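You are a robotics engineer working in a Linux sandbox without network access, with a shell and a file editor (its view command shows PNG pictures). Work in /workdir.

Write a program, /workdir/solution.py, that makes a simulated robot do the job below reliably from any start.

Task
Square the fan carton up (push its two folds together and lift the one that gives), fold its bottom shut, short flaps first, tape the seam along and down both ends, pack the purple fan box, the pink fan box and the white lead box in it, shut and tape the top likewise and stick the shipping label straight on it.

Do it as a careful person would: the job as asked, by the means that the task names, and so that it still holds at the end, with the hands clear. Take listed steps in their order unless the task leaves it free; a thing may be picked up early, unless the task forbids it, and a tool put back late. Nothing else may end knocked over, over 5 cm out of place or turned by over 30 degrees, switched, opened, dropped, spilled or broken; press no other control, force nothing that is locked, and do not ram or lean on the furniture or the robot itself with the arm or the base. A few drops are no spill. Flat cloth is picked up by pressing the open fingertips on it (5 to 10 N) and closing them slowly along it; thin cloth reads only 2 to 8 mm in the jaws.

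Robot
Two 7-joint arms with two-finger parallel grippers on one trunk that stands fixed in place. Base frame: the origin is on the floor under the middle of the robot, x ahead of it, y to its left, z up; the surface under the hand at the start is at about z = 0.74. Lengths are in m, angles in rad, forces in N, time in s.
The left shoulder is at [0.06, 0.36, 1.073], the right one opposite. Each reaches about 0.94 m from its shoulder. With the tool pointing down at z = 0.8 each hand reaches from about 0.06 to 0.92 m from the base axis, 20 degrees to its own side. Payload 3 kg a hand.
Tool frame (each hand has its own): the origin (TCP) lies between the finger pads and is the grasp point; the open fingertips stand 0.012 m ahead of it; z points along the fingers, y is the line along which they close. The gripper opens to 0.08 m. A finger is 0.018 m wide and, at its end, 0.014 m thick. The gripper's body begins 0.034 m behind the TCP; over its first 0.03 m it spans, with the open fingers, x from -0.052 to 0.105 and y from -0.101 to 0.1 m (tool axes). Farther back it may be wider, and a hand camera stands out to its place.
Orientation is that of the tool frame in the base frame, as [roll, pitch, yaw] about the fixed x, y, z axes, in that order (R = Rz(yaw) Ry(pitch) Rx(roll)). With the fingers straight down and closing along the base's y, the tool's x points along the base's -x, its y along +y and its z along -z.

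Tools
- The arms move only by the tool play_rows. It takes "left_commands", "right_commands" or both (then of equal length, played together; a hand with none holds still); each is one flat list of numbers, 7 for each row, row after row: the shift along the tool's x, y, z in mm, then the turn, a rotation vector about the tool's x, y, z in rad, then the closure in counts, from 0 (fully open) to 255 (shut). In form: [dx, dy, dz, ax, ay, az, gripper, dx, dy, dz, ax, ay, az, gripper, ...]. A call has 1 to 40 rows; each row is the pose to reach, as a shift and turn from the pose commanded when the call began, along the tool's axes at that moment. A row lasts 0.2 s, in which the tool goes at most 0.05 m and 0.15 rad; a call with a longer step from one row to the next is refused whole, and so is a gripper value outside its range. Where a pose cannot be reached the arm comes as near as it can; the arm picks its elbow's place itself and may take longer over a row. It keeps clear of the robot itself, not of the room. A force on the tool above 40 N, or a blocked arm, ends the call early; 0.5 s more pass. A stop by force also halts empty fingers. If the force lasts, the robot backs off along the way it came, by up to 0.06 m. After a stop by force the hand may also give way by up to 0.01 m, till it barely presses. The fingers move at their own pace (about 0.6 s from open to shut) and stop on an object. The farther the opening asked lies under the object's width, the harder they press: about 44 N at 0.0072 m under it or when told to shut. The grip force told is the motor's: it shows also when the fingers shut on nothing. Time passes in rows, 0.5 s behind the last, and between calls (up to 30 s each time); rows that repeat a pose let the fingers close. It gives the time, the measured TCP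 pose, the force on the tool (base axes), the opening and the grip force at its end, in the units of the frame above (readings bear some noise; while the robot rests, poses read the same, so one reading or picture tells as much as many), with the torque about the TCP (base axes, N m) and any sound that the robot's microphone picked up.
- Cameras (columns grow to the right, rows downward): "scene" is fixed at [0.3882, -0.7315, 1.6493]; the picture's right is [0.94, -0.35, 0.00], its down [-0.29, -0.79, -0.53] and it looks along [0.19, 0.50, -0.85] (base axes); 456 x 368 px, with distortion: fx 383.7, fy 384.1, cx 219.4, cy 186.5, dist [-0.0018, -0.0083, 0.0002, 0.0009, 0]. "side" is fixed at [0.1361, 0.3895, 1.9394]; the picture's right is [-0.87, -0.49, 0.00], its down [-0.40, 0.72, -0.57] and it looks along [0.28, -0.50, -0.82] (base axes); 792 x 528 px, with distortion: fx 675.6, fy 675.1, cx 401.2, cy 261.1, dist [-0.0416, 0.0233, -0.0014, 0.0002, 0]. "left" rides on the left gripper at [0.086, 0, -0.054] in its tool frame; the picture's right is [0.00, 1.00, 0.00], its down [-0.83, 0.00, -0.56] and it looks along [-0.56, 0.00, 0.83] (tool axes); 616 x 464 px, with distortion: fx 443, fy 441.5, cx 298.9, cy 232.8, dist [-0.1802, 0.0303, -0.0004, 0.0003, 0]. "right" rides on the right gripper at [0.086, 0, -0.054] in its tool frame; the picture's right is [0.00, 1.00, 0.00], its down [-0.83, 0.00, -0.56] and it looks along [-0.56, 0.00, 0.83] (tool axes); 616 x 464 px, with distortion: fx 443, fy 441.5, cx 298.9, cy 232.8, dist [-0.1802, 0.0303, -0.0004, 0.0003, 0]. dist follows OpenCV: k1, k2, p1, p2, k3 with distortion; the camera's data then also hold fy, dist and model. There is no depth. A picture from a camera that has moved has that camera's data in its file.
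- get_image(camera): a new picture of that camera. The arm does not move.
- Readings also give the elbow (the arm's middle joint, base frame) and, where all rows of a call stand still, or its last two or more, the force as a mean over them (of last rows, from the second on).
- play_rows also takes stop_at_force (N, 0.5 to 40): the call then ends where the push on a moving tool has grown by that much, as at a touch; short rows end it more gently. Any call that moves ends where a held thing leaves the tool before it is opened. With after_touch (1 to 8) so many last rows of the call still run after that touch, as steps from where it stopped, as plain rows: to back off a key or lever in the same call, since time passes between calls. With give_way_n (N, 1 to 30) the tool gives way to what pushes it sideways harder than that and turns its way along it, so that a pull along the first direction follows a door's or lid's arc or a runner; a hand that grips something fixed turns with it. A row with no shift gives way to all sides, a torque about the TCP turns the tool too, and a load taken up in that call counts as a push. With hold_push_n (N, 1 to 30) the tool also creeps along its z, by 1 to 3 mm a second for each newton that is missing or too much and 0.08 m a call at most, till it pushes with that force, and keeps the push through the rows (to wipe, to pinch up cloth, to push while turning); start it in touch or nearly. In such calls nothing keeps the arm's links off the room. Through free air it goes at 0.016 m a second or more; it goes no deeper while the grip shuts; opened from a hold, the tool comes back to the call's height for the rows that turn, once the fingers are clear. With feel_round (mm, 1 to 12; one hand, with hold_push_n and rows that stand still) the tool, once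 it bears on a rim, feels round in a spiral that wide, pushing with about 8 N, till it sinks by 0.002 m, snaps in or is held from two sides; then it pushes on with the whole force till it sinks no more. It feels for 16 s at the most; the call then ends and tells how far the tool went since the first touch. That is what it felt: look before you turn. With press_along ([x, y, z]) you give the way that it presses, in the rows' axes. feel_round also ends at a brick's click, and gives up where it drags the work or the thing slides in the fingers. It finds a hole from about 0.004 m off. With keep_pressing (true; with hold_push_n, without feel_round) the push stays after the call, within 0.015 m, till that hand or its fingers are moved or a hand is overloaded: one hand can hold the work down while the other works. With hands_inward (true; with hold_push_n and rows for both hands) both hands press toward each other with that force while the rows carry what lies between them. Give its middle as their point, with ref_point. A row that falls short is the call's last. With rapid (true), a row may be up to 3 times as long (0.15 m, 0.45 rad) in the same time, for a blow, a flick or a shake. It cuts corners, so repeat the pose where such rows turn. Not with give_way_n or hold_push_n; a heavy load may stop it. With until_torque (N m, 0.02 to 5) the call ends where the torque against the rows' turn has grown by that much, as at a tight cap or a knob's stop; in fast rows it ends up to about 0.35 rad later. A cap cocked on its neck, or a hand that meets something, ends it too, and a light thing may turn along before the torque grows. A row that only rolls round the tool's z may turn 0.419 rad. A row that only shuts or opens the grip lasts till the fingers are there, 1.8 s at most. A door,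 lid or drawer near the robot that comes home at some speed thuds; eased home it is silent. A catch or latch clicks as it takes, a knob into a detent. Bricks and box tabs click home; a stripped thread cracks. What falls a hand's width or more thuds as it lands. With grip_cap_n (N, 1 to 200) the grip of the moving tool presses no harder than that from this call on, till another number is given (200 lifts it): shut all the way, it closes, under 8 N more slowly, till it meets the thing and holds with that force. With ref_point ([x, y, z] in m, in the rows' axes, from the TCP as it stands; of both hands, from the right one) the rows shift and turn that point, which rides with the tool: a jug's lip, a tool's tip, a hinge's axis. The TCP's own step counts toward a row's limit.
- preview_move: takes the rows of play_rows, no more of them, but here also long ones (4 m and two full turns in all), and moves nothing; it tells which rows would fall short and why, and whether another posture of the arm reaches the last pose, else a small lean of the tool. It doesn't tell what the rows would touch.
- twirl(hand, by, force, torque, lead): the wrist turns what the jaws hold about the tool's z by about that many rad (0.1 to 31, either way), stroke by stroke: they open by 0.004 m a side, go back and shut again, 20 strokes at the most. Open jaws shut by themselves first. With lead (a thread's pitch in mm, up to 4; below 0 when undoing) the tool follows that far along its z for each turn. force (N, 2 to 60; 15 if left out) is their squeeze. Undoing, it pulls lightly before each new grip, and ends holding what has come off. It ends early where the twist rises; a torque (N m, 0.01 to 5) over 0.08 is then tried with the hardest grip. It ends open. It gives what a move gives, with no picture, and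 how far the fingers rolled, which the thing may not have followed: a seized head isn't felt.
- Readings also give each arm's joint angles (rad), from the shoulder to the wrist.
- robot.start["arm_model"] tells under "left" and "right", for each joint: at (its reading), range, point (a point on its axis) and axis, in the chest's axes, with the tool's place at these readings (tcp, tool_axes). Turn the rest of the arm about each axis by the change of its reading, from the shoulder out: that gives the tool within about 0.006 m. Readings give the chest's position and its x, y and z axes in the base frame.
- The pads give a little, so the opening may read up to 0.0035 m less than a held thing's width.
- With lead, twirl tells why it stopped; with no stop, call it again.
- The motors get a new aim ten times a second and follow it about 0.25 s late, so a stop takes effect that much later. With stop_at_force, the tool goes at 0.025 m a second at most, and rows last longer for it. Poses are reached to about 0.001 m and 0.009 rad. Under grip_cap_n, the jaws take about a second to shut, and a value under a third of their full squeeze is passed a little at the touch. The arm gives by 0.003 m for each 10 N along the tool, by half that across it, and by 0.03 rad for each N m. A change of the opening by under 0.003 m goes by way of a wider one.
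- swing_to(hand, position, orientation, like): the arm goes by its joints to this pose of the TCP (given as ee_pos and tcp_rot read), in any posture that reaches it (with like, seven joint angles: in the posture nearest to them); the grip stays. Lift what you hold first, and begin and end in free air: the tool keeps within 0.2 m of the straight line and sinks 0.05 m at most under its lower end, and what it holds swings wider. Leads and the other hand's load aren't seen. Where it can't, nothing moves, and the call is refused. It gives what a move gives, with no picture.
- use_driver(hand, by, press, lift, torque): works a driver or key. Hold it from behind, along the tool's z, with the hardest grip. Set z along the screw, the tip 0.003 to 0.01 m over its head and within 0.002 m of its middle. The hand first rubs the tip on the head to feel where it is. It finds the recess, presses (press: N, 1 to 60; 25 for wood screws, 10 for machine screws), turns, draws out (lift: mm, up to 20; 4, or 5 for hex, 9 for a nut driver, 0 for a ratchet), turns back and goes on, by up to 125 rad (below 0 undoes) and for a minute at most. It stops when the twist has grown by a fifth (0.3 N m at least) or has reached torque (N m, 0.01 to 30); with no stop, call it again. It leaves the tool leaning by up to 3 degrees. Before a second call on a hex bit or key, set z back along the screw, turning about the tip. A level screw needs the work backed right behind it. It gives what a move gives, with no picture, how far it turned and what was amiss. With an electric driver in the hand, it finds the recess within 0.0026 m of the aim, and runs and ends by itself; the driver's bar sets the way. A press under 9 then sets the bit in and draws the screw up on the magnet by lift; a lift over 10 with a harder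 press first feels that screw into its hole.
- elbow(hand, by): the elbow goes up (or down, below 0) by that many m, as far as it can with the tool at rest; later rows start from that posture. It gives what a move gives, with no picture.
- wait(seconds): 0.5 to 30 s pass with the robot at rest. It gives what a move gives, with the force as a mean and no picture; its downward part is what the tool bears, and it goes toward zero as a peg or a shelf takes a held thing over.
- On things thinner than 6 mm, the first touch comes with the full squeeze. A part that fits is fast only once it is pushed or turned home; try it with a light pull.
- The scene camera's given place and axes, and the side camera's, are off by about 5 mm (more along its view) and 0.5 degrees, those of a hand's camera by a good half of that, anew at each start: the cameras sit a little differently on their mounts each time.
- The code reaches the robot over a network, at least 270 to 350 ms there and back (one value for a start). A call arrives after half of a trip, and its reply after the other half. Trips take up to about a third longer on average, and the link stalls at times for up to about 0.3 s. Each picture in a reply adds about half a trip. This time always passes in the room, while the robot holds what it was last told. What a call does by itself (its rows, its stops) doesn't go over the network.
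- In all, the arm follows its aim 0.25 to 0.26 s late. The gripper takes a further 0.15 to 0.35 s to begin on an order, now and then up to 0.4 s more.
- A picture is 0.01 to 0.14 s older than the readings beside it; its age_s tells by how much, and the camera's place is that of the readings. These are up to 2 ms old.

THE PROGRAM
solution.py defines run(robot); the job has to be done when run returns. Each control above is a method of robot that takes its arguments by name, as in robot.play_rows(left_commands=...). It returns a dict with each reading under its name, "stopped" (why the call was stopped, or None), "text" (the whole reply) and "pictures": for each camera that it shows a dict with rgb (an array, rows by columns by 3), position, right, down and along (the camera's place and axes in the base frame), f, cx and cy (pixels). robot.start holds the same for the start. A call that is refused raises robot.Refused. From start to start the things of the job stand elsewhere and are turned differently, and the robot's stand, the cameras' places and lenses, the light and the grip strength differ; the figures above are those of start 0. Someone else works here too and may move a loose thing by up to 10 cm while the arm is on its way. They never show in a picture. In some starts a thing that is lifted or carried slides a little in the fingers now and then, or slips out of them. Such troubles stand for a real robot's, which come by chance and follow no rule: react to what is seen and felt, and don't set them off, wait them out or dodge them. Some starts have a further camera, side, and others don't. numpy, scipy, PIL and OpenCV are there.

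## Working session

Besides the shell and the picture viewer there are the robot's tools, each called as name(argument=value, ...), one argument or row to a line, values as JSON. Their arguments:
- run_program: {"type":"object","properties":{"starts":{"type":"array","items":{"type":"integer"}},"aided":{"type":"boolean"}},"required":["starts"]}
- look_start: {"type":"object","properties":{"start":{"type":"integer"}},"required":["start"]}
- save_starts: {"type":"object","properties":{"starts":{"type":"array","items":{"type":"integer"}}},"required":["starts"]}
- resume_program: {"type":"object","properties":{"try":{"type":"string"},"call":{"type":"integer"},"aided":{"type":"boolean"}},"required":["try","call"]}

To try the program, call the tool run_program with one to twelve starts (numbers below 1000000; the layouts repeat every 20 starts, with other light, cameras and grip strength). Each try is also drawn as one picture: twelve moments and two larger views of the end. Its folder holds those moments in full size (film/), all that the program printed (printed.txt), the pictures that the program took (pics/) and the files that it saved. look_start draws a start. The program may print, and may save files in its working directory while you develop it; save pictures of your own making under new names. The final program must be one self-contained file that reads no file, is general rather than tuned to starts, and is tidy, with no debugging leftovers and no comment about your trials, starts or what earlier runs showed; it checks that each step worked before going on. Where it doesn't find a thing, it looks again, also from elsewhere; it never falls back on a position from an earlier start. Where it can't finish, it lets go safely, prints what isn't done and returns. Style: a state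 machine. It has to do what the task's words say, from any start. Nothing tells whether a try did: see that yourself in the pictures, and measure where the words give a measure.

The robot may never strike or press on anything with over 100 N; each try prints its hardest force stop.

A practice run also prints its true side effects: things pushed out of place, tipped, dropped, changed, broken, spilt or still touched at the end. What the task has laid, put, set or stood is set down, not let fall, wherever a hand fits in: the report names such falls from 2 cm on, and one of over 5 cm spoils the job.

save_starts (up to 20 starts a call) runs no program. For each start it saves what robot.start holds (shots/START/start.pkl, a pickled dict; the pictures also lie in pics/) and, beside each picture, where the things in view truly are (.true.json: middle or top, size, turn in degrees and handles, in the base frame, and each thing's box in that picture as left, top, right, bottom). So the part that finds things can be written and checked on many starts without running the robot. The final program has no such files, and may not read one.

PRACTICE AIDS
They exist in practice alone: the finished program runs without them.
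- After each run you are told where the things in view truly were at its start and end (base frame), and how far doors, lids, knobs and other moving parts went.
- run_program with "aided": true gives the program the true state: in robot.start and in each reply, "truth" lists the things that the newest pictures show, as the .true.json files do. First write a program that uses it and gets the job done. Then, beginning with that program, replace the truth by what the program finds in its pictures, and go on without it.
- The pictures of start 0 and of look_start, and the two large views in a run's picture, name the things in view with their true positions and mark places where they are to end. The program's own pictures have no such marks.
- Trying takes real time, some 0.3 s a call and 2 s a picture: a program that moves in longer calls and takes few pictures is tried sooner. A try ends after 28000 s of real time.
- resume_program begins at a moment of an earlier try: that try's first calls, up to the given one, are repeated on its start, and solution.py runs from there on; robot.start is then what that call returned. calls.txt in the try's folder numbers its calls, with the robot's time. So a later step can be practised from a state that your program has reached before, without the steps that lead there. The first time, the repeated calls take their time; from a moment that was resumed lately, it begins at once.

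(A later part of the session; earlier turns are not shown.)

```bash
cd /workdir; python3 - <<'E'
import pickle, json, glob
import numpy as np
for s in range(20):
    d=pickle.load(open(f'shots/{s}/start.pkl','rb'))
    T={}
    for f in glob.glob(f'shots/{s}/pics/*.true.json'):
        for t in json.load(open(f))['things']: T[t['name']]=t
    print('==',s,list(d['pictures']),d['left_ee_pos'],d['right_ee_pos'],d['chest position'])
    for n,t in T.items():
        if 'size' in t: print('   ',n,t.get('centre',t.get('top')),t['size'],t['yaw'],t.get('foot_top_z'))
        elif 'wall' in n: print('   ',n,t['centre'],t['pivot'],t['now'])
E
python3 -c "import scipy,cv2,PIL,numpy;print(scipy.__version__,cv2.__version__,PIL.__version__,numpy.__version__)"; python3 -c "import matplotlib"; python3 -c "import mujoco"; which gcc g++ ffmpeg
```

```text
== 0 ['scene', 'right', 'left', 'side'] [0.5981, 0.1425, 1.1059] [0.5841, -0.3773, 1.0425] [-0.0, 0.0002, 1.073]
    fan carton [0.548, -0.27, 0.742] [0.24, 0.101, 0.004] -90.0 [0.74, 0.743]
    purple fan box [0.485, -0.012, 0.778] [0.054, 0.178, 0.076] -90.0 [0.74, 0.816]
    fan carton inside [0.503, -0.27, 0.843] [0.228, 0.188] -90.0 None
    pink fan box [0.553, 0.087, 0.778] [0.054, 0.178, 0.076] 94.0 [0.74, 0.816]
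    white lead box [0.498, -0.091, 0.76] [0.04, 0.1, 0.04] -89.0 [0.74, 0.78]
    shipping label [0.668, -0.04, 0.815] [0.092, 0.114, 0.0] -90.0 [0.814, 0.816]
    fan carton back wall [0.548, -0.47, 0.753] [0.548, -0.59, 0.751] 178.0
    fan carton left wall [0.548, -0.25, 0.749] [0.548, -0.35, 0.751] 2.0
    leaflet [0.887, -0.39, 0.873] [0.42, 0.193, 0.265] -90.0 [0.74, 1.005]
    red scrap tray [0.648, 0.275, 0.755] [0.12, 0.1, 0.03] -90.0 [0.74, 0.77]
== 1 ['scene', 'right', 'left', 'side'] [0.5319, 0.3959, 1.069] [0.5911, -0.1402, 1.0446] [-0.0001, -0.0, 1.0729]
    fan carton [0.39, -0.078, 0.742] [0.24, 0.101, 0.004] -78.0 [0.74, 0.744]
    purple fan box [0.338, 0.208, 0.778] [0.054, 0.178, 0.076] -99.0 [0.74, 0.816]
    fan carton inside [0.346, -0.087, 0.844] [0.228, 0.188] -78.0 None
    pink fan box [0.422, 0.315, 0.778] [0.054, 0.178, 0.076] -102.0 [0.74, 0.816]
    white lead box [0.312, 0.112, 0.76] [0.04, 0.1, 0.04] -103.0 [0.74, 0.78]
    shipping label [0.54, 0.139, 0.815] [0.092, 0.114, 0.0] -84.0 [0.814, 0.816]
    leaflet [0.717, 0.64, 0.873] [0.42, 0.193, 0.265] -90.0 [0.74, 1.005]
    red scrap tray [0.498, 0.475, 0.755] [0.12, 0.1, 0.03] -90.0 [0.74, 0.77]
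    fan carton back wall [0.432, -0.273, 0.753] [0.457, -0.391, 0.751] 178.0
    fan carton left wall [0.386, -0.058, 0.749] [0.407, -0.156, 0.751] 2.0
    label feeder [0.566, 0.142, 0.777] [0.12, 0.118, 0.075] -84.0 [0.74, 0.815]
== 2 ['scene', 'right', 'left', 'side'] [0.5238, 0.1979, 1.0453] [0.5324, -0.3215, 1.0645] [0.0, 0.0002, 1.0729]
    fan carton [0.561, -0.196, 0.742] [0.24, 0.101, 0.004] -98.0 [0.74, 0.743]
    purple fan box [0.531, 0.086, 0.778] [0.054, 0.178, 0.076] -91.0 [0.74, 0.816]
    fan carton inside [0.517, -0.19, 0.843] [0.228, 0.188] -98.0 None
    pink fan box [0.546, 0.26, 0.778] [0.054, 0.178, 0.076] 10.0 [0.74, 0.816]
    white lead box [0.593, 0.004, 0.76] [0.04, 0.1, 0.04] -83.0 [0.74, 0.78]
    shipping label [0.721, 0.049, 0.815] [0.092, 0.114, 0.0] -94.0 [0.814, 0.816]
    fan carton back wall [0.533, -0.394, 0.753] [0.516, -0.513, 0.751] 178.0
    fan carton left wall [0.564, -0.176, 0.749] [0.55, -0.275, 0.751] 2.0
    new impeller [0.573, 0.415, 0.752] [0.04, 0.04, 0.024] -90.0 [0.74, 0.764]
    label feeder [0.747, 0.047, 0.777] [0.12, 0.118, 0.075] -94.0 [0.74, 0.815]
== 3 ['scene', 'right', 'left', 'side'] [0.4089, 0.0383, 1.0914] [0.4227, -0.3925, 1.0716] [-0.0002, 0.0, 1.073]
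    fan carton [0.481, -0.304, 0.742] [0.24, 0.101, 0.004] -78.0 [0.74, 0.743]
    purple fan box [0.434, -0.041, 0.778] [0.054, 0.178, 0.076] -99.0 [0.74, 0.816]
    fan carton inside [0.438, -0.314, 0.843] [0.228, 0.188] -78.0 None
    pink fan box [0.426, 0.122, 0.778] [0.054, 0.178, 0.076] -111.0 [0.74, 0.816]
    white lead box [0.53, -0.129, 0.76] [0.04, 0.1, 0.04] 94.0 [0.74, 0.78]
    shipping label [0.602, -0.013, 0.815] [0.092, 0.114, 0.0] -91.0 [0.814, 0.816]
    fan carton left wall [0.477, -0.285, 0.749] [0.498, -0.382, 0.751] 2.0
    fan carton back wall [0.524, -0.5, 0.753] [0.55, -0.617, 0.751] 178.0
    label feeder [0.628, -0.014, 0.777] [0.12, 0.118, 0.075] -91.0 [0.74, 0.815]
    red tape gun [0.508, -0.68, 0.769] [0.307, 0.125, 0.058] -5.0 [0.74, 0.798]
== 4 ['scene', 'right', 'left', 'side'] [0.5853, 0.3156, 1.1037] [0.5821, -0.2225, 1.1096] [0.0002, -0.0001, 1.0732]
    purple fan box [0.404, 0.074, 0.778] [0.054, 0.178, 0.076] -90.0 [0.74, 0.816]
    fan carton inside [0.403, -0.12, 0.843] [0.228, 0.188] -90.0 None
    pink fan box [0.361, 0.295, 0.778] [0.054, 0.178, 0.076] -160.0 [0.74, 0.816]
    white lead box [0.529, 0.243, 0.76] [0.04, 0.1, 0.04] -3.0 [0.74, 0.78]
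    shipping label [0.568, 0.11, 0.815] [0.092, 0.114, 0.0] -90.0 [0.814, 0.816]
    leaflet [0.787, -0.24, 0.873] [0.42, 0.193, 0.265] -90.0 [0.74, 1.005]
    red scrap tray [0.548, 0.425, 0.755] [0.12, 0.1, 0.03] -90.0 [0.74, 0.77]
    label feeder [0.594, 0.11, 0.777] [0.12, 0.118, 0.075] -90.0 [0.74, 0.815]
    fan carton back wall [0.448, -0.32, 0.753] [0.448, -0.44, 0.751] 178.0
    fan carton left wall [0.448, -0.1, 0.749] [0.448, -0.2, 0.751] 2.0
    fan carton right wall [0.448, -0.34, 0.745] [0.448, -0.24, 0.743] 2.0
    new impeller [0.423, 0.465, 0.752] [0.04, 0.04, 0.024] -90.0 [0.74, 0.764]
== 5 ['scene', 'right', 'left', 'side'] [0.573, 0.2168, 1.1273] [0.583, -0.2872, 1.0634] [0.0001, -0.0, 1.0729]
    fan carton [0.448, -0.17, 0.742] [0.24, 0.101, 0.004] -90.0 [0.74, 0.743]
    purple fan box [0.385, 0.088, 0.778] [0.054, 0.178, 0.076] -90.0 [0.74, 0.816]
    fan carton inside [0.403, -0.17, 0.843] [0.228, 0.188] -90.0 None
    pink fan box [0.342, 0.25, 0.778] [0.054, 0.178, 0.076] -66.0 [0.74, 0.816]
    white lead box [0.398, 0.009, 0.76] [0.04, 0.1, 0.04] -89.0 [0.74, 0.78]
    shipping label [0.568, 0.06, 0.815] [0.092, 0.114, 0.0] -90.0 [0.814, 0.816]
    leaflet [0.787, -0.29, 0.873] [0.42, 0.193, 0.265] -90.0 [0.74, 1.005]
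    fan carton back wall [0.448, -0.37, 0.753] [0.448, -0.49, 0.751] 178.0
    fan carton right wall [0.448, -0.39, 0.745] [0.448, -0.29, 0.743] 2.0
    fan carton left wall [0.448, -0.15, 0.749] [0.448, -0.25, 0.751] 2.0
    label feeder [0.594, 0.06, 0.777] [0.12, 0.118, 0.075] -90.0 [0.74, 0.815]
== 6 ['scene', 'right', 'left', 'side'] [0.4873, 0.2007, 1.0363] [0.6165, -0.2348, 1.088] [0.0001, -0.0, 1.0731]
    fan carton [0.466, -0.114, 0.742] [0.24, 0.101, 0.004] -80.0 [0.74, 0.743]
    purple fan box [0.504, 0.168, 0.778] [0.054, 0.178, 0.076] -97.0 [0.74, 0.816]
    fan carton inside [0.422, -0.122, 0.843] [0.228, 0.188] -80.0 None
    pink fan box [0.569, 0.271, 0.778] [0.054, 0.178, 0.076] 77.0 [0.74, 0.816]
    white lead box [0.448, 0.082, 0.76] [0.04, 0.1, 0.04] -79.0 [0.74, 0.78]
    shipping label [0.679, 0.138, 0.815] [0.092, 0.114, 0.0] -103.0 [0.814, 0.816]
    label feeder [0.704, 0.132, 0.777] [0.12, 0.118, 0.075] -103.0 [0.74, 0.815]
    leaflet [0.853, -0.303, 0.873] [0.42, 0.193, 0.265] -93.0 [0.74, 1.005]
    fan carton back wall [0.502, -0.31, 0.753] [0.523, -0.429, 0.751] 178.0
    new impeller [0.523, 0.465, 0.752] [0.04, 0.04, 0.024] -90.0 [0.74, 0.764]
    fan carton left wall [0.462, -0.094, 0.749] [0.48, -0.192, 0.751] 2.0
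    red scrap tray [0.648, 0.425, 0.755] [0.12, 0.1, 0.03] -90.0 [0.74, 0.77]
== 7 ['scene', 'right', 'left', 'side'] [0.4501, 0.2731, 1.1094] [0.5354, -0.1528, 1.085] [0.0001, -0.0002, 1.073]
    fan carton [0.448, -0.07, 0.742] [0.24, 0.101, 0.004] -90.0 [0.74, 0.743]
    purple fan box [0.385, 0.188, 0.778] [0.054, 0.178, 0.076] -90.0 [0.74, 0.816]
    fan carton inside [0.403, -0.07, 0.843] [0.228, 0.188] -90.0 None
    pink fan box [0.343, 0.3, 0.778] [0.054, 0.178, 0.076] -71.0 [0.74, 0.816]
    white lead box [0.398, 0.109, 0.76] [0.04, 0.1, 0.04] -89.0 [0.74, 0.78]
    shipping label [0.568, 0.16, 0.815] [0.092, 0.114, 0.0] -90.0 [0.814, 0.816]
    leaflet [0.787, -0.19, 0.873] [0.42, 0.193, 0.265] -90.0 [0.74, 1.005]
    fan carton left wall [0.448, -0.05, 0.749] [0.448, -0.15, 0.751] 2.0
    fan carton back wall [0.448, -0.27, 0.753] [0.448, -0.39, 0.751] 178.0
    fan carton right wall [0.448, -0.29, 0.745] [0.448, -0.19, 0.743] 2.0
    label feeder [0.594, 0.16, 0.777] [0.12, 0.118, 0.075] -90.0 [0.74, 0.815]
== 8 ['scene', 'right', 'left', 'side'] [0.5716, 0.177, 1.0713] [0.5947, -0.232, 1.101] [0.0, 0.0001, 1.0731]
    fan carton [0.419, -0.13, 0.742] [0.24, 0.101, 0.004] -81.0 [0.74, 0.743]
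    purple fan box [0.369, 0.127, 0.778] [0.054, 0.178, 0.076] -91.0 [0.74, 0.816]
    fan carton inside [0.375, -0.137, 0.843] [0.228, 0.188] -81.0 None
    pink fan box [0.464, 0.256, 0.778] [0.054, 0.178, 0.076] 61.0 [0.74, 0.816]
    white lead box [0.411, 0.046, 0.76] [0.04, 0.1, 0.04] -81.0 [0.74, 0.78]
    shipping label [0.631, 0.094, 0.815] [0.092, 0.114, 0.0] -115.0 [0.814, 0.816]
    label feeder [0.654, 0.083, 0.777] [0.12, 0.118, 0.075] -115.0 [0.74, 0.815]
    leaflet [0.806, -0.284, 0.873] [0.42, 0.193, 0.265] -90.0 [0.74, 1.005]
    fan carton back wall [0.449, -0.328, 0.753] [0.467, -0.447, 0.751] 178.0
    red scrap tray [0.548, 0.425, 0.755] [0.12, 0.1, 0.03] -90.0 [0.74, 0.77]
    fan carton left wall [0.416, -0.111, 0.749] [0.431, -0.209, 0.751] 2.0
== 9 ['scene', 'right', 'left', 'side'] [0.6189, 0.1499, 1.1318] [0.51, -0.2618, 1.0446] [0.0001, -0.0001, 1.0729]
    fan carton [0.487, -0.208, 0.742] [0.24, 0.101, 0.004] -88.0 [0.74, 0.743]
    purple fan box [0.495, 0.035, 0.778] [0.054, 0.178, 0.076] -87.0 [0.74, 0.816]
    fan carton inside [0.442, -0.21, 0.843] [0.228, 0.188] -88.0 None
    pink fan box [0.57, 0.172, 0.778] [0.054, 0.178, 0.076] -108.0 [0.74, 0.816]
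    white lead box [0.435, -0.042, 0.76] [0.04, 0.1, 0.04] -85.0 [0.74, 0.78]
    shipping label [0.662, 0.004, 0.815] [0.092, 0.114, 0.0] -89.0 [0.814, 0.816]
    fan carton left wall [0.486, -0.188, 0.749] [0.49, -0.288, 0.751] 2.0
    fan carton back wall [0.494, -0.408, 0.753] [0.498, -0.528, 0.751] 178.0
    fan carton right wall [0.495, -0.428, 0.745] [0.491, -0.328, 0.743] 2.0
== 10 ['scene', 'right', 'left', 'side'] [0.5609, 0.2042, 1.0582] [0.5224, -0.1731, 1.123] [-0.0, -0.0, 1.0729]
    fan carton [0.502, -0.131, 0.742] [0.24, 0.101, 0.004] -81.0 [0.74, 0.743]
    purple fan box [0.472, 0.169, 0.778] [0.054, 0.178, 0.076] -99.0 [0.74, 0.816]
    fan carton inside [0.458, -0.138, 0.843] [0.228, 0.188] -81.0 None
    pink fan box [0.513, 0.273, 0.778] [0.054, 0.178, 0.076] -79.0 [0.74, 0.816]
    white lead box [0.578, 0.066, 0.76] [0.04, 0.1, 0.04] -109.0 [0.74, 0.78]
    shipping label [0.693, 0.102, 0.815] [0.092, 0.114, 0.0] -78.0 [0.814, 0.816]
    label feeder [0.719, 0.107, 0.777] [0.12, 0.118, 0.075] -78.0 [0.74, 0.815]
    fan carton left wall [0.499, -0.111, 0.749] [0.514, -0.21, 0.751] 2.0
    red scrap tray [0.648, 0.425, 0.755] [0.12, 0.1, 0.03] -90.0 [0.74, 0.77]
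    fan carton back wall [0.532, -0.329, 0.753] [0.55, -0.447, 0.751] 178.0
    new impeller [0.523, 0.465, 0.752] [0.04, 0.04, 0.024] -90.0 [0.74, 0.764]
== 11 ['scene', 'right', 'left', 'side'] [0.6007, 0.2693, 1.0604] [0.5339, -0.1981, 1.0248] [-0.0001, 0.0, 1.0728]
    fan carton [0.496, -0.134, 0.742] [0.24, 0.101, 0.004] -73.0 [0.74, 0.743]
    purple fan box [0.485, 0.164, 0.778] [0.054, 0.178, 0.076] 102.0 [0.74, 0.816]
    fan carton inside [0.454, -0.147, 0.843] [0.228, 0.188] -73.0 None
    pink fan box [0.56, 0.289, 0.778] [0.054, 0.178, 0.076] 89.0 [0.74, 0.816]
    white lead box [0.457, 0.057, 0.76] [0.04, 0.1, 0.04] -85.0 [0.74, 0.78]
    shipping label [0.693, 0.118, 0.815] [0.092, 0.114, 0.0] -127.0 [0.814, 0.816]
    fan carton left wall [0.491, -0.115, 0.749] [0.519, -0.211, 0.751] 2.0
    fan carton back wall [0.554, -0.326, 0.753] [0.588, -0.441, 0.751] 178.0
    label feeder [0.714, 0.102, 0.777] [0.12, 0.118, 0.075] -127.0 [0.74, 0.815]
== 12 ['scene', 'right', 'left', 'side'] [0.6125, 0.191, 1.0477] [0.4869, -0.3922, 1.0368] [-0.0, -0.0, 1.0731]
    purple fan box [0.354, 0.019, 0.778] [0.054, 0.178, 0.076] -9.0 [0.74, 0.816]
    fan carton inside [0.477, -0.232, 0.843] [0.228, 0.188] -105.0 None
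    pink fan box [0.426, 0.227, 0.778] [0.054, 0.178, 0.076] 111.0 [0.74, 0.816]
    white lead box [0.465, -0.022, 0.76] [0.04, 0.1, 0.04] 140.0 [0.74, 0.78]
    shipping label [0.667, 0.005, 0.815] [0.092, 0.114, 0.0] -90.0 [0.814, 0.816]
    fan carton back wall [0.469, -0.437, 0.753] [0.438, -0.553, 0.751] 178.0
    red scrap tray [0.598, 0.325, 0.755] [0.12, 0.1, 0.03] -90.0 [0.74, 0.77]
    fan carton left wall [0.526, -0.224, 0.749] [0.5, -0.321, 0.751] 2.0
    label feeder [0.693, 0.006, 0.777] [0.12, 0.118, 0.075] -90.0 [0.74, 0.815]
== 13 ['scene', 'right', 'left', 'side'] [0.5382, 0.1077, 1.0854] [0.564, -0.3234, 1.0273] [-0.0001, 0.0, 1.0728]
    fan carton [0.468, -0.225, 0.742] [0.24, 0.101, 0.004] -96.0 [0.74, 0.743]
    purple fan box [0.412, 0.044, 0.778] [0.054, 0.178, 0.076] -96.0 [0.74, 0.816]
    fan carton inside [0.424, -0.221, 0.843] [0.228, 0.188] -96.0 None
    pink fan box [0.489, 0.155, 0.778] [0.054, 0.178, 0.076] -111.0 [0.74, 0.816]
    white lead box [0.505, -0.043, 0.76] [0.04, 0.1, 0.04] -100.0 [0.74, 0.78]
    shipping label [0.652, -0.024, 0.815] [0.092, 0.114, 0.0] -87.0 [0.814, 0.816]
    fan carton back wall [0.449, -0.424, 0.753] [0.437, -0.544, 0.751] 178.0
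    fan carton left wall [0.47, -0.205, 0.749] [0.461, -0.305, 0.751] 2.0
    fan carton right wall [0.447, -0.445, 0.745] [0.457, -0.345, 0.743] 2.0
    leaflet [0.836, -0.325, 0.873] [0.42, 0.193, 0.265] -81.0 [0.74, 1.005]
== 14 ['scene', 'right', 'left', 'side'] [0.6649, 0.216, 1.0302] [0.6107, -0.2884, 1.1268] [0.0, -0.0002, 1.0731]
    fan carton [0.398, -0.17, 0.742] [0.24, 0.101, 0.004] -90.0 [0.74, 0.743]
    purple fan box [0.335, 0.088, 0.778] [0.054, 0.178, 0.076] -90.0 [0.74, 0.816]
    fan carton inside [0.353, -0.17, 0.843] [0.228, 0.188] -90.0 None
    pink fan box [0.308, 0.227, 0.778] [0.054, 0.178, 0.076] 166.0 [0.74, 0.816]
    white lead box [0.348, 0.009, 0.76] [0.04, 0.1, 0.04] -89.0 [0.74, 0.78]
    shipping label [0.518, 0.06, 0.815] [0.092, 0.114, 0.0] -90.0 [0.814, 0.816]
    label feeder [0.544, 0.06, 0.777] [0.12, 0.118, 0.075] -90.0 [0.74, 0.815]
    leaflet [0.717, 0.54, 0.873] [0.42, 0.193, 0.265] -90.0 [0.74, 1.005]
    red scrap tray [0.498, 0.375, 0.755] [0.12, 0.1, 0.03] -90.0 [0.74, 0.77]
    fan carton back wall [0.398, -0.37, 0.753] [0.398, -0.49, 0.751] 178.0
== 15 ['scene', 'right', 'left', 'side'] [0.6382, 0.2557, 1.0552] [0.5986, -0.2531, 1.051] [0.0, 0.0001, 1.0732]
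    fan carton [0.498, -0.17, 0.742] [0.24, 0.101, 0.004] -90.0 [0.74, 0.743]
    purple fan box [0.435, 0.088, 0.778] [0.054, 0.178, 0.076] -90.0 [0.74, 0.816]
    fan carton inside [0.453, -0.17, 0.843] [0.228, 0.188] -90.0 None
    pink fan box [0.517, 0.217, 0.778] [0.054, 0.178, 0.076] -98.0 [0.74, 0.816]
    white lead box [0.495, -0.009, 0.76] [0.04, 0.1, 0.04] 96.0 [0.74, 0.78]
    shipping label [0.618, 0.06, 0.815] [0.092, 0.114, 0.0] -90.0 [0.814, 0.816]
    leaflet [0.837, -0.29, 0.873] [0.42, 0.193, 0.265] -90.0 [0.74, 1.005]
    red scrap tray [0.598, 0.375, 0.755] [0.12, 0.1, 0.03] -90.0 [0.74, 0.77]
    fan carton left wall [0.498, -0.15, 0.749] [0.498, -0.25, 0.751] 2.0
    fan carton back wall [0.498, -0.37, 0.753] [0.498, -0.49, 0.751] 178.0
    label feeder [0.644, 0.06, 0.777] [0.12, 0.118, 0.075] -90.0 [0.74, 0.815]
    fan carton right wall [0.498, -0.39, 0.745] [0.498, -0.29, 0.743] 2.0
== 16 ['scene', 'right', 'left', 'side'] [0.5495, 0.2027, 1.0934] [0.6041, -0.2693, 1.0485] [0.0001, 0.0, 1.0729]
    fan carton [0.588, -0.162, 0.742] [0.24, 0.101, 0.004] -96.0 [0.74, 0.743]
    purple fan box [0.513, 0.154, 0.778] [0.054, 0.178, 0.076] -87.0 [0.74, 0.816]
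    fan carton inside [0.543, -0.157, 0.843] [0.228, 0.188] -96.0 None
    pink fan box [0.537, 0.317, 0.778] [0.054, 0.178, 0.076] -81.0 [0.74, 0.816]
    white lead box [0.489, 0.045, 0.76] [0.04, 0.1, 0.04] -64.0 [0.74, 0.78]
    shipping label [0.714, 0.074, 0.815] [0.092, 0.114, 0.0] -91.0 [0.814, 0.816]
    fan carton back wall [0.568, -0.361, 0.753] [0.556, -0.48, 0.751] 178.0
    fan carton left wall [0.59, -0.142, 0.749] [0.58, -0.241, 0.751] 2.0
    label feeder [0.74, 0.073, 0.777] [0.12, 0.118, 0.075] -91.0 [0.74, 0.815]
    leaflet [0.948, -0.246, 0.873] [0.42, 0.193, 0.265] -86.0 [0.74, 1.005]
== 17 ['scene', 'right', 'left', 'side'] [0.6519, 0.2476, 1.1091] [0.6283, -0.2421, 1.0251] [-0.0, 0.0, 1.073]
    fan carton [0.695, -0.16, 0.742] [0.24, 0.101, 0.004] -83.0 [0.74, 0.743]
    purple fan box [0.652, 0.084, 0.778] [0.054, 0.178, 0.076] -91.0 [0.74, 0.816]
    fan carton inside [0.651, -0.165, 0.843] [0.228, 0.188] -83.0 None
    pink fan box [0.638, 0.204, 0.778] [0.054, 0.178, 0.076] 79.0 [0.74, 0.816]
    white lead box [0.663, 0.016, 0.76] [0.04, 0.1, 0.04] -89.0 [0.74, 0.78]
    shipping label [0.828, 0.038, 0.815] [0.092, 0.114, 0.0] -94.0 [0.814, 0.816]
    fan carton left wall [0.692, -0.14, 0.749] [0.705, -0.239, 0.751] 2.0
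    fan carton back wall [0.72, -0.358, 0.753] [0.735, -0.477, 0.751] 178.0
    new impeller [0.673, 0.415, 0.752] [0.04, 0.04, 0.024] -90.0 [0.74, 0.764]
    red scrap tray [0.798, 0.375, 0.755] [0.12, 0.1, 0.03] -90.0 [0.74, 0.77]
== 18 ['scene', 'right', 'left', 'side'] [0.485, 0.1947, 1.0866] [0.6226, -0.318, 1.1151] [0.0, 0.0, 1.0732]
    fan carton [0.609, -0.168, 0.742] [0.24, 0.101, 0.004] -99.0 [0.74, 0.743]
    purple fan box [0.529, 0.094, 0.778] [0.054, 0.178, 0.076] -85.0 [0.74, 0.816]
    fan carton inside [0.565, -0.161, 0.843] [0.228, 0.188] -99.0 None
    pink fan box [0.525, 0.248, 0.778] [0.054, 0.178, 0.076] 111.0 [0.74, 0.816]
    white lead box [0.631, 0.012, 0.76] [0.04, 0.1, 0.04] -84.0 [0.74, 0.78]
    shipping label [0.759, 0.039, 0.815] [0.092, 0.114, 0.0] -107.0 [0.814, 0.816]
    fan carton back wall [0.579, -0.365, 0.753] [0.56, -0.484, 0.751] 178.0
    fan carton right wall [0.576, -0.385, 0.745] [0.591, -0.286, 0.743] 2.0
    fan carton left wall [0.612, -0.148, 0.749] [0.597, -0.247, 0.751] 2.0
    new impeller [0.573, 0.415, 0.752] [0.04, 0.04, 0.024] -90.0 [0.74, 0.764]
== 19 ['scene', 'right', 'left', 'side'] [0.5407, 0.2033, 1.0914] [0.5706, -0.2535, 1.0575] [-0.0001, -0.0001, 1.073]
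    fan carton [0.36, -0.174, 0.742] [0.24, 0.101, 0.004] -97.0 [0.74, 0.743]
    purple fan box [0.347, 0.076, 0.778] [0.054, 0.178, 0.076] -90.0 [0.74, 0.816]
    fan carton inside [0.316, -0.168, 0.843] [0.228, 0.188] -97.0 None
    pink fan box [0.322, 0.283, 0.778] [0.054, 0.178, 0.076] -129.0 [0.74, 0.816]
    white lead box [0.365, 0.009, 0.76] [0.04, 0.1, 0.04] -89.0 [0.74, 0.78]
    shipping label [0.548, 0.062, 0.815] [0.092, 0.114, 0.0] -90.0 [0.814, 0.816]
    leaflet [0.718, -0.316, 0.873] [0.42, 0.193, 0.265] -89.0 [0.74, 1.005]
    label feeder [0.574, 0.062, 0.777] [0.12, 0.118, 0.075] -90.0 [0.74, 0.815]
    fan carton left wall [0.363, -0.154, 0.749] [0.351, -0.253, 0.751] 2.0
    red scrap tray [0.498, 0.375, 0.755] [0.12, 0.1, 0.03] -90.0 [0.74, 0.77]
    fan carton back wall [0.336, -0.372, 0.753] [0.321, -0.491, 0.751] 178.0
    new impeller [0.373, 0.415, 0.752] [0.04, 0.04, 0.024] -90.0 [0.74, 0.764]
1.16.1 4.12.0 12.3.0 2.3.5Traceback (most recent call last):
  File "<string>", line 1, in <module>
    import matplotlib
ModuleNotFoundError: No module named 'matplotlib'
which: no gcc in (/usr/local/sbin:/usr/local/bin:/usr/sbin:/usr/bin:/sbin:/bin)
which: no g++ in (/usr/local/sbin:/usr/local/bin:/usr/sbin:/usr/bin:/sbin:/bin)
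which: no ffmpeg in (/usr/local/sbin:/usr/local/bin:/usr/sbin:/usr/bin:/sbin:/bin)
```

```bash
cd /workdir; mkdir -p v; python3 - <<'E'
import cv2, numpy as np
for cam,sz in (('side',(528,352)),('scene',(456,368))):
  for k in range(2):
    ims=[]
    for s in range(k*10,k*10+10):
        im=cv2.imread(f'shots/{s}/pics/000_{cam}.png'); im=cv2.resize(im,sz,interpolation=cv2.INTER_AREA)
        cv2.putText(im,str(s),(5,25),0,0.9,(0,255,255),2); ims.append(im)
    ims+= [np.zeros_like(ims[0])]*2
    cv2.imwrite(f'v/{cam}{k}.jpg',np.vstack([np.hstack(ims[i*4:i*4+4]) for i in range(3)]))
E
```

```text
(no output)
```

View /workdir/v/side0.jpg

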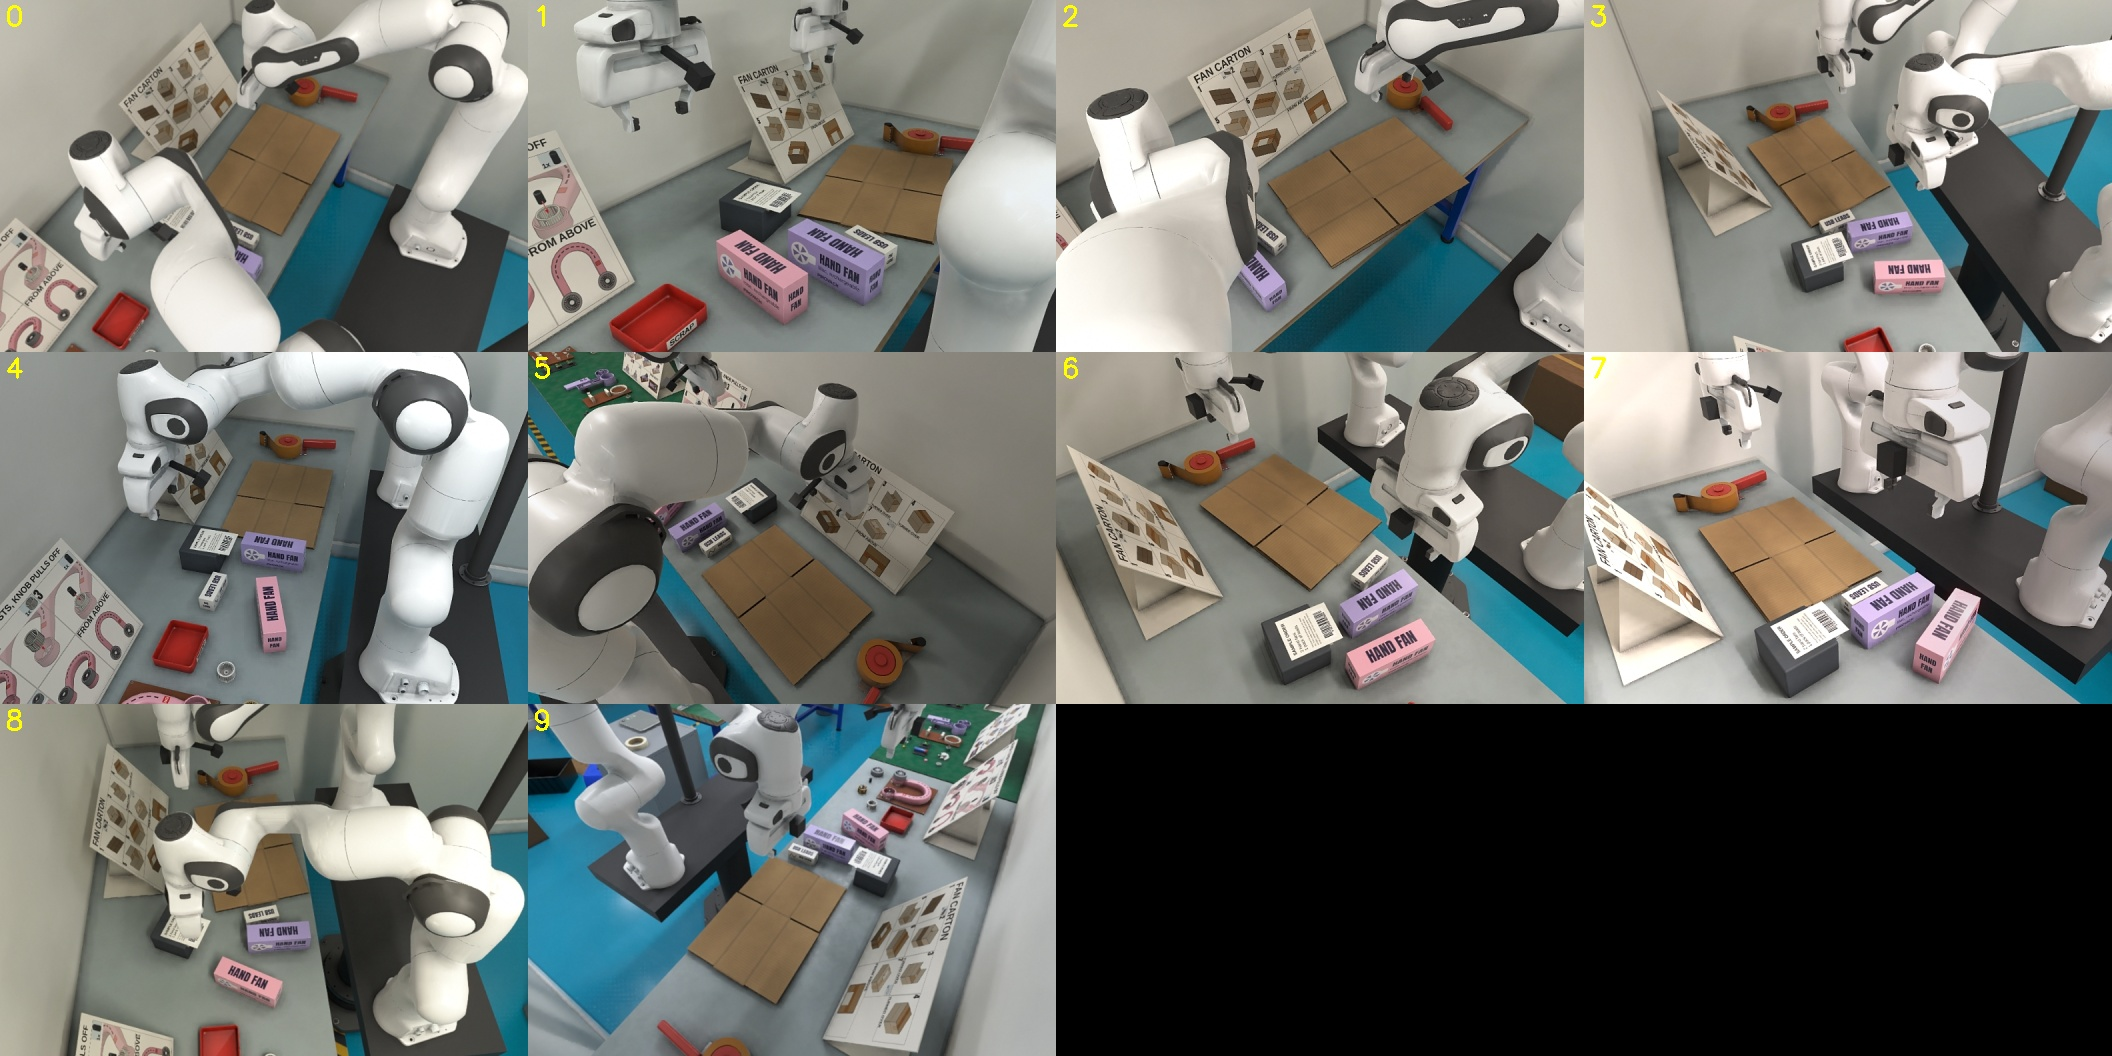

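View /workdir/v/scene0.jpg

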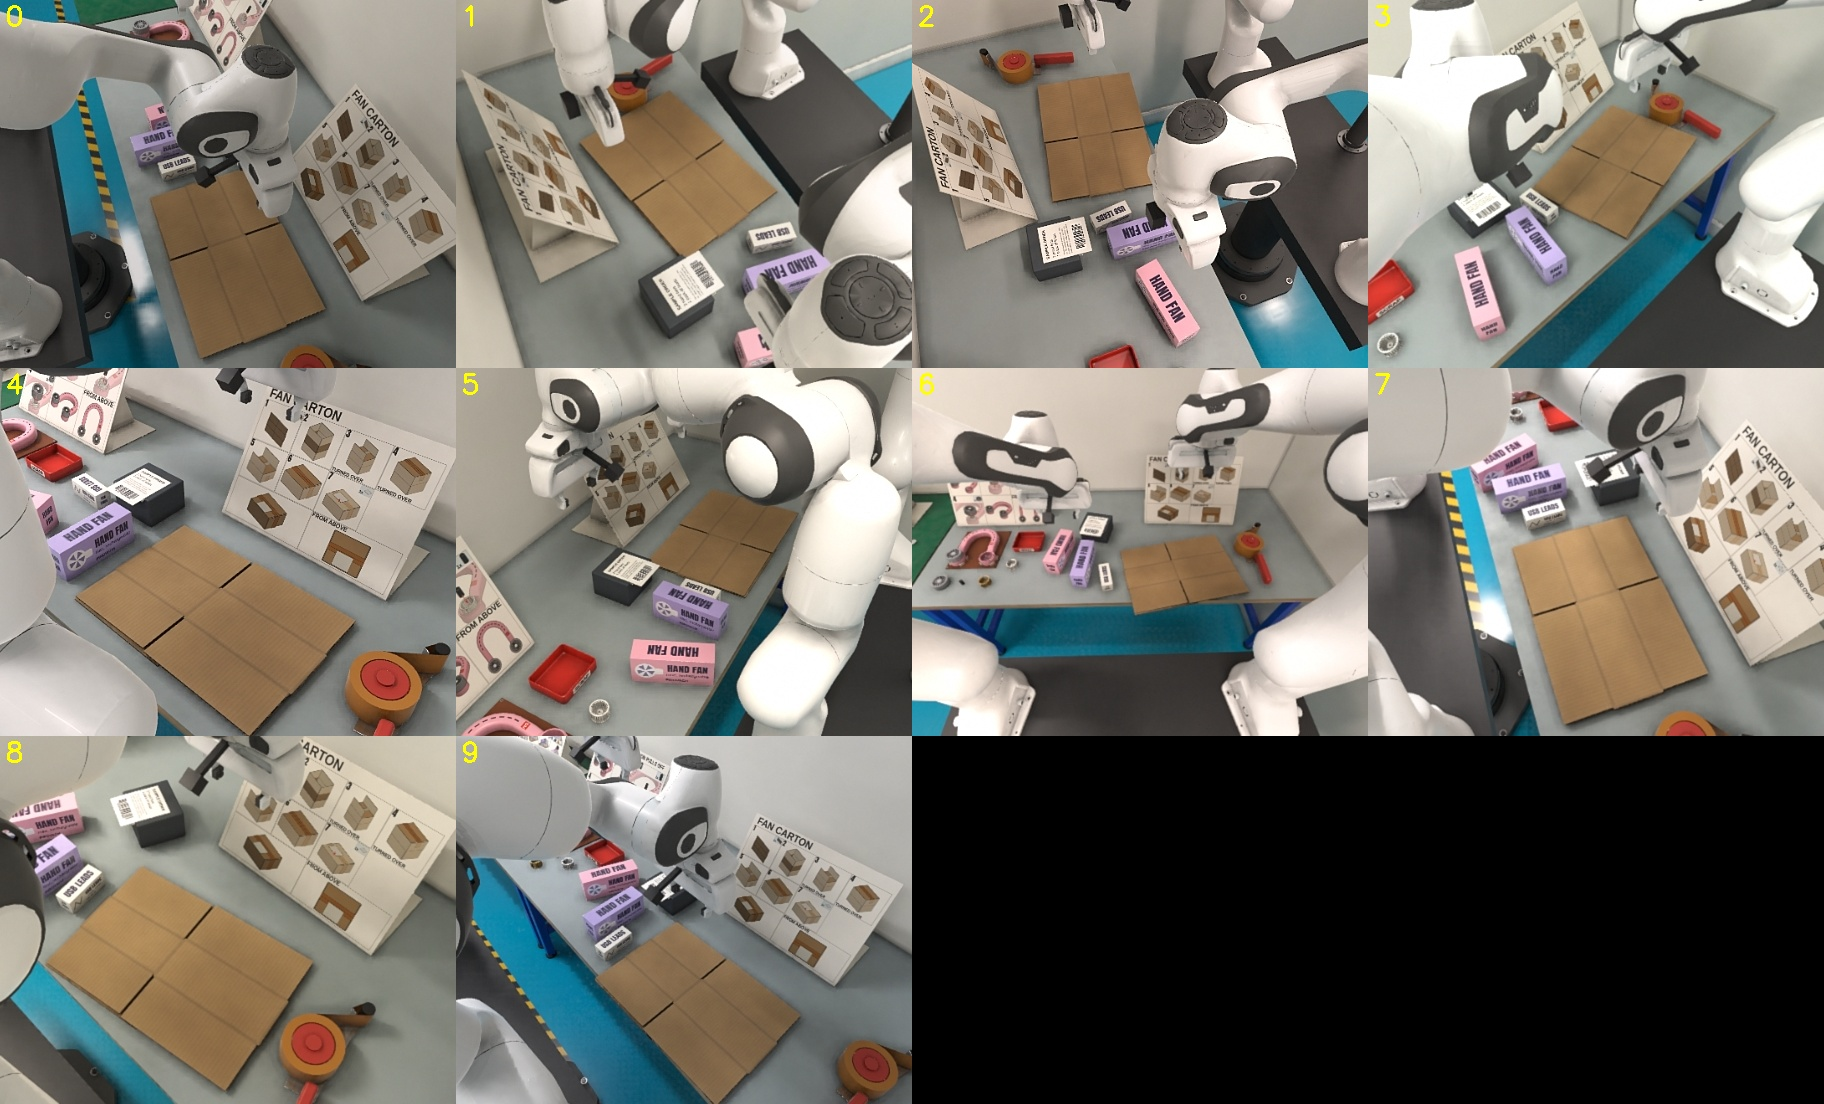

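```bash
cd /workdir; cat > lib0.py <<'E'
import numpy as np, cv2, time, pickle
from scipy.spatial.transform import Rotation as Rot
np.set_printoptions(precision=4, suppress=True, linewidth=160)
def unit(v):
    v=np.asarray(v,float); return v/np.linalg.norm(v)
def frame(z,x):
    z=unit(z); x=np.asarray(x,float); x=unit(x-z*(x@z)); return np.column_stack([x,np.cross(z,x),z])
def rot(axis,deg): return Rot.from_rotvec(unit(axis)*np.radians(deg)).as_matrix()
DOWN=frame([0,0,-1],[-1,0,0])
CAM_P=np.array([0.086,0,-0.054]); CAM_ALONG=unit([-0.56,0,0.83])
class Bot:
    def __init__(s,robot):
        s.r=robot; s.last=robot.start; s.g={'left':0,'right':0}
        s.p={};s.R={}
        for h in s.g: s.sync(h)
    def meas(s,h): return np.array(s.last[h+'_ee_pos']),Rot.from_euler('xyz',s.last[h+'_tcp_rot']).as_matrix()
    def sync(s,h): s.p[h],s.R[h]=s.meas(h)
    def go(s,h,p=None,R=None,g=None,v=0.04,w=0.12,**kw):
        p=s.p[h] if p is None else np.asarray(p,float); R=s.R[h] if R is None else R
        if g is not None: s.g[h]=g
        d=s.R[h].T@(p-s.p[h]); a=Rot.from_matrix(s.R[h].T@R).as_rotvec()
        n=int(max(1,np.ceil(np.linalg.norm(d)/v),np.ceil(np.linalg.norm(a)/w)))
        rows=[]
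        for i in range(1,n+1): rows+=[*(d*i/n*1000),*(a*i/n),s.g[h]]
        s.last=s.r.play_rows(**{h+'_commands':[float(x) for x in rows]},**kw)
        s.p[h],s.R[h]=p,R
        if s.last['stopped']: print('STOP',s.last['stopped']); s.sync(h)
        return s.last
    def look(s,h,target,dist,az,el):
        "camera looks at target from dist, looking towards azimuth az, down by el"
        a=np.array([np.cos(np.radians(az))*np.cos(np.radians(el)),np.sin(np.radians(az))*np.cos(np.radians(el)),-np.sin(np.radians(el))])
        R=rot([0,0,1],az)@rot([0,1,0],el-56)@DOWN
        p=np.array(target)-a*dist-R@CAM_P
        s.go(h,p,R)
        return s.r.get_image(camera=h)
E
cat > exp.py <<'E'
def run(robot):
    b=Bot(robot)
    print([m for m in dir(robot) if not m.startswith('_')])
    t0=time.time()
    r=b.go('right',[0.5,-0.39,1.1])
    print(r['text']); print(r.keys(), list(r['pictures']))
    r=b.look('right',[0.887,-0.39,0.873],0.42,0,35)
    print(r['text']); print(r.keys(), list(r['pictures']))
    for y in (-0.3,-0.48):
        b.look('right',[0.887,y,0.92],0.27,0,35)
    b.look('right',[0.86,-0.39,0.83],0.27,0,40)
    b.go('right',[0.5,-0.39,1.1],DOWN)
    b.look('right',[0.55,-0.69,0.77],0.35,0,88)
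    b.look('right',[0.55,-0.69,0.77],0.35,-60,50)
    b.look('right',[0.65,-0.69,0.77],0.22,-60,50)
    b.look('right',[0.65,-0.69,0.77],0.22,-60,85)
    b.go('right',[0.5,-0.39,1.1],DOWN)
    b.look('left',[0.668,-0.04,0.815],0.25,0,88)
    b.look('left',[0.668,-0.04,0.815],0.25,-40,45)
    b.look('left',[0.53,-0.15,0.75],0.3,-70,50)
    print(time.time()-t0)
    print(b.last['truth'])
E
cat lib0.py exp.py > solution.py
```

```text
(no output)
```

run_program(
  starts=[0],
  aided=true,
)

```text
start 0: the program ran to its end; ended at 38 s after 25 calls; force stops 0; side effects: none; picture: runs/002_start0/film.png
truly, at the start (base frame, m): fan carton middle [0.548, -0.27, 0.742], turned -90.0 degrees; purple fan box middle [0.485, -0.012, 0.778], turned -90.0 degrees; fan carton inside top [0.503, -0.27, 0.843], turned -90.0 degrees; pink fan box middle [0.553, 0.087, 0.778], turned 94.0 degrees; white lead box middle [0.498, -0.091, 0.76], turned -89.0 degrees; shipping label middle [0.668, -0.04, 0.815], turned -90.0 degrees; fan carton back wall middle [0.548, -0.47, 0.753], turned to 178.0 degrees (shut 90.0, open 0.0); fan carton back top flap middle [0.649, -0.47, 0.753], turned to 0.0 degrees (shut 90.0, open 0.0); fan carton left wall middle [0.548, -0.25, 0.749], turned to 2.0 degrees (shut 90.0, open 0.0); fan carton left top flap middle [0.645, -0.25, 0.749], turned to 0.0 degrees (shut 90.0, open 0.0); fan carton front top flap middle [0.649, -0.27, 0.742], turned to 0.0 degrees (shut 90.0, open 0.0); fan carton back bottom flap middle [0.447, -0.47, 0.753], turned to 0.0 degrees (shut 90.0, open 0.0); fan carton left bottom flap middle [0.451, -0.25, 0.749], turned to 0.0 degrees (shut 90.0, open 0.0); fan carton front bottom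 flap middle [0.447, -0.27, 0.742], turned to 0.0 degrees (shut 90.0, open 0.0); leaflet middle [0.887, -0.39, 0.873], turned -90.0 degrees; red scrap tray middle [0.648, 0.275, 0.755], turned -90.0 degrees
truly, at the end (base frame, m): fan carton middle [0.548, -0.27, 0.742], turned -90.0 degrees; purple fan box middle [0.485, -0.012, 0.778], turned -90.0 degrees; fan carton inside top [0.503, -0.27, 0.843], turned -90.0 degrees; pink fan box middle [0.553, 0.087, 0.778], turned 94.0 degrees; white lead box middle [0.498, -0.091, 0.76], turned -89.0 degrees; shipping label middle [0.668, -0.04, 0.815], turned -90.0 degrees; label feeder middle [0.694, -0.04, 0.777], turned -90.0 degrees; fan carton left bottom flap middle [0.451, -0.25, 0.749], turned to 0.0 degrees (shut 90.0, open 0.0); fan carton left wall middle [0.548, -0.25, 0.749], turned to 2.0 degrees (shut 90.0, open 0.0); fan carton front bottom flap middle [0.447, -0.27, 0.742], turned to 0.0 degrees (shut 90.0, open 0.0); fan carton left top flap middle [0.645, -0.25, 0.749], turned to 0.0 degrees (shut 90.0, open 0.0); fan carton back wall middle [0.548, -0.47, 0.753], turned to 178.0 degrees (shut 90.0, open 0.0); fan carton back bottom flap middle [0.447, -0.47, 0.753], turned to 0.0 degrees (shut 90.0, open 0.0); fan carton front top flap middle [0.649, -0.27, 0.742], turned to 0.0 degrees (shut 90.0, open 0.0); new impeller middle [0.523, 0.315, 0.752], turned -90.0 degrees; red scrap tray middle [0.648, 0.275, 0.755], turned -90.0 degrees
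truly, parts that move: fan carton back wall turns from 90 (shut) to 0 (open) degrees: 178 at the start, 178 to 178 on the way, 178 at the end; fan carton back top flap turns from 90 (shut) to 0 (open) degrees: 0 at the start, 0 to 0 on the way, 0 at the end; fan carton left wall turns from 90 (shut) to 0 (open) degrees: 2 at the start, 2 to 2 on the way, 2 at the end; fan carton left top flap turns from 90 (shut) to 0 (open) degrees: 0 at the start, 0 to 0 on the way, 0 at the end; fan carton front top flap turns from 90 (shut) to 0 (open) degrees: 0 at the start, 0 to 0 on the way, 0 at the end; fan carton back bottom flap turns from 90 (shut) to 0 (open) degrees: 0 at the start, 0 to 0 on the way, 0 at the end; fan carton left bottom flap turns from 90 (shut) to 0 (open) degrees: 0 at the start, 0 to 0 on the way, 0 at the end; fan carton front bottom flap turns from 90 (shut) to 0 (open) degrees: 0 at the start, 0 to 0 on the way, 0 at the end
p_z': [0.74, 0.816]}, {'name': 'fan carton inside', 'top': [0.503, -0.27, 0.843], 'size': [0.228, 0.188], 'yaw': -90.0}, {'name': 'pink fan box', 'centre': [0.553, 0.087, 0.778], 'size': [0.054, 0.178, 0.076], 'yaw': 94.0, 'tilt': 0, 'foot_top_z': [0.74, 0.816]}, {'name': 'white lead box', 'centre': [0.498, -0.091, 0.76], 'size': [0.04, 0.1, 0.04], 'yaw': -89.0, 'tilt': 0, 'foot_top_z': [0.74, 0.78]}, {'name': 'shipping label', 'centre': [0.668, -0.04, 0.815], 'size': [0.092, 0.114, 0.0], 'yaw': -90.0, 'tilt': 0, 'foot_top_z': [0.814, 0.816]}, {'name': 'label feeder', 'centre': [0.694, -0.04, 0.777], 'size': [0.12, 0.118, 0.075], 'yaw': -90.0, 'tilt': 0, 'foot_top_z': [0.74, 0.815]}, {'name': 'fan carton left bottom flap', 'centre': [0.451, -0.25, 0.749], 'handles': [[0.408, -0.282, 0.75]], 'moves': 'turns', 'axis': [0.0, -1.0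, 0.03], 'pivot': [0.501, -0.25, 0.749], 'now': 0.0, 'shut_open': [90.0, 0.0]}, {'name': 'fan carton left wall', 'centre': [0.548, -0.25, 0.749], 'moves': 'turns', 'axis': [-1.0, 0.0, 0.0], 'pivot': [0.548, -0.35, 0.751], 'now': 2.0, 'shut_open': [90.0, 0.0]}, {'name': 'fan carton front bottom flap', 'centre': [0.447, -0.27, 0.742], 'handles': [[0.404, -0.231, 0.742]], 'moves': 'turns', 'axis': [0.0, 1.0, 0.0], 'pivot': [0.497, -0.27, 0.742], 'now': 0.0, 'shut_open': [90.0, 0.0]}, {'name': 'fan carton left top flap', 'centre': [0.645, -0.25, 0.749], 'handles': [[0.688, -0.25, 0.749]], 'moves': 'turns', 'axis': [0.0, 1.0, -0.03], 'pivot': [0.595, -0.25, 0.749], 'now': 0.0, 'shut_open': [90.0, 0.0]}, {'name': 'fan carton back wall', 'centre': [0.548, -0.47, 0.753], 'moves': 'turns', 'axis': [-1.0, 0.0, 0.0], 'pivot': [0.548, -0.59, 0.751], 'now': 178.0, 'shut_open': [90.0, 0.0]}, {'name': 'fan carton back bottom flap', 'centre': [0.447, -0.47, 0.753], 'handles': [[0.404, -0.509, 0.753]], 'moves': 'turns', 'axis': [0.0, -1.0, 0.0], 'pivot': [0.497, -0.47, 0.753], 'now': 0.0, 'shut_open': [90.0, 0.0]}, {'name': 'fan carton right wall', 'centre': [0.548, -0.49, 0.745], 'moves': 'turns', 'axis': [-1.0, 0.0, 0.0], 'pivot': [0.548, -0.39, 0.743], 'now': 2.0, 'shut_open': [90.0, 0.0]}, {'name': 'fan carton front top flap', 'centre': [0.649, -0.27, 0.742], 'handles': [[0.692, -0.27, 0.742]], 'moves': 'turns', 'axis': [0.0, -1.0, 0.0], 'pivot': [0.599, -0.27, 0.742], 'now': 0.0, 'shut_open': [90.0, 0.0]}, {'name': 'new impeller', 'centre': [0.523, 0.315, 0.752], 'size': [0.04, 0.04, 0.024], 'yaw': -90.0, 'tilt': 0, 'foot_top_z': [0.74, 0.764]}]
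```

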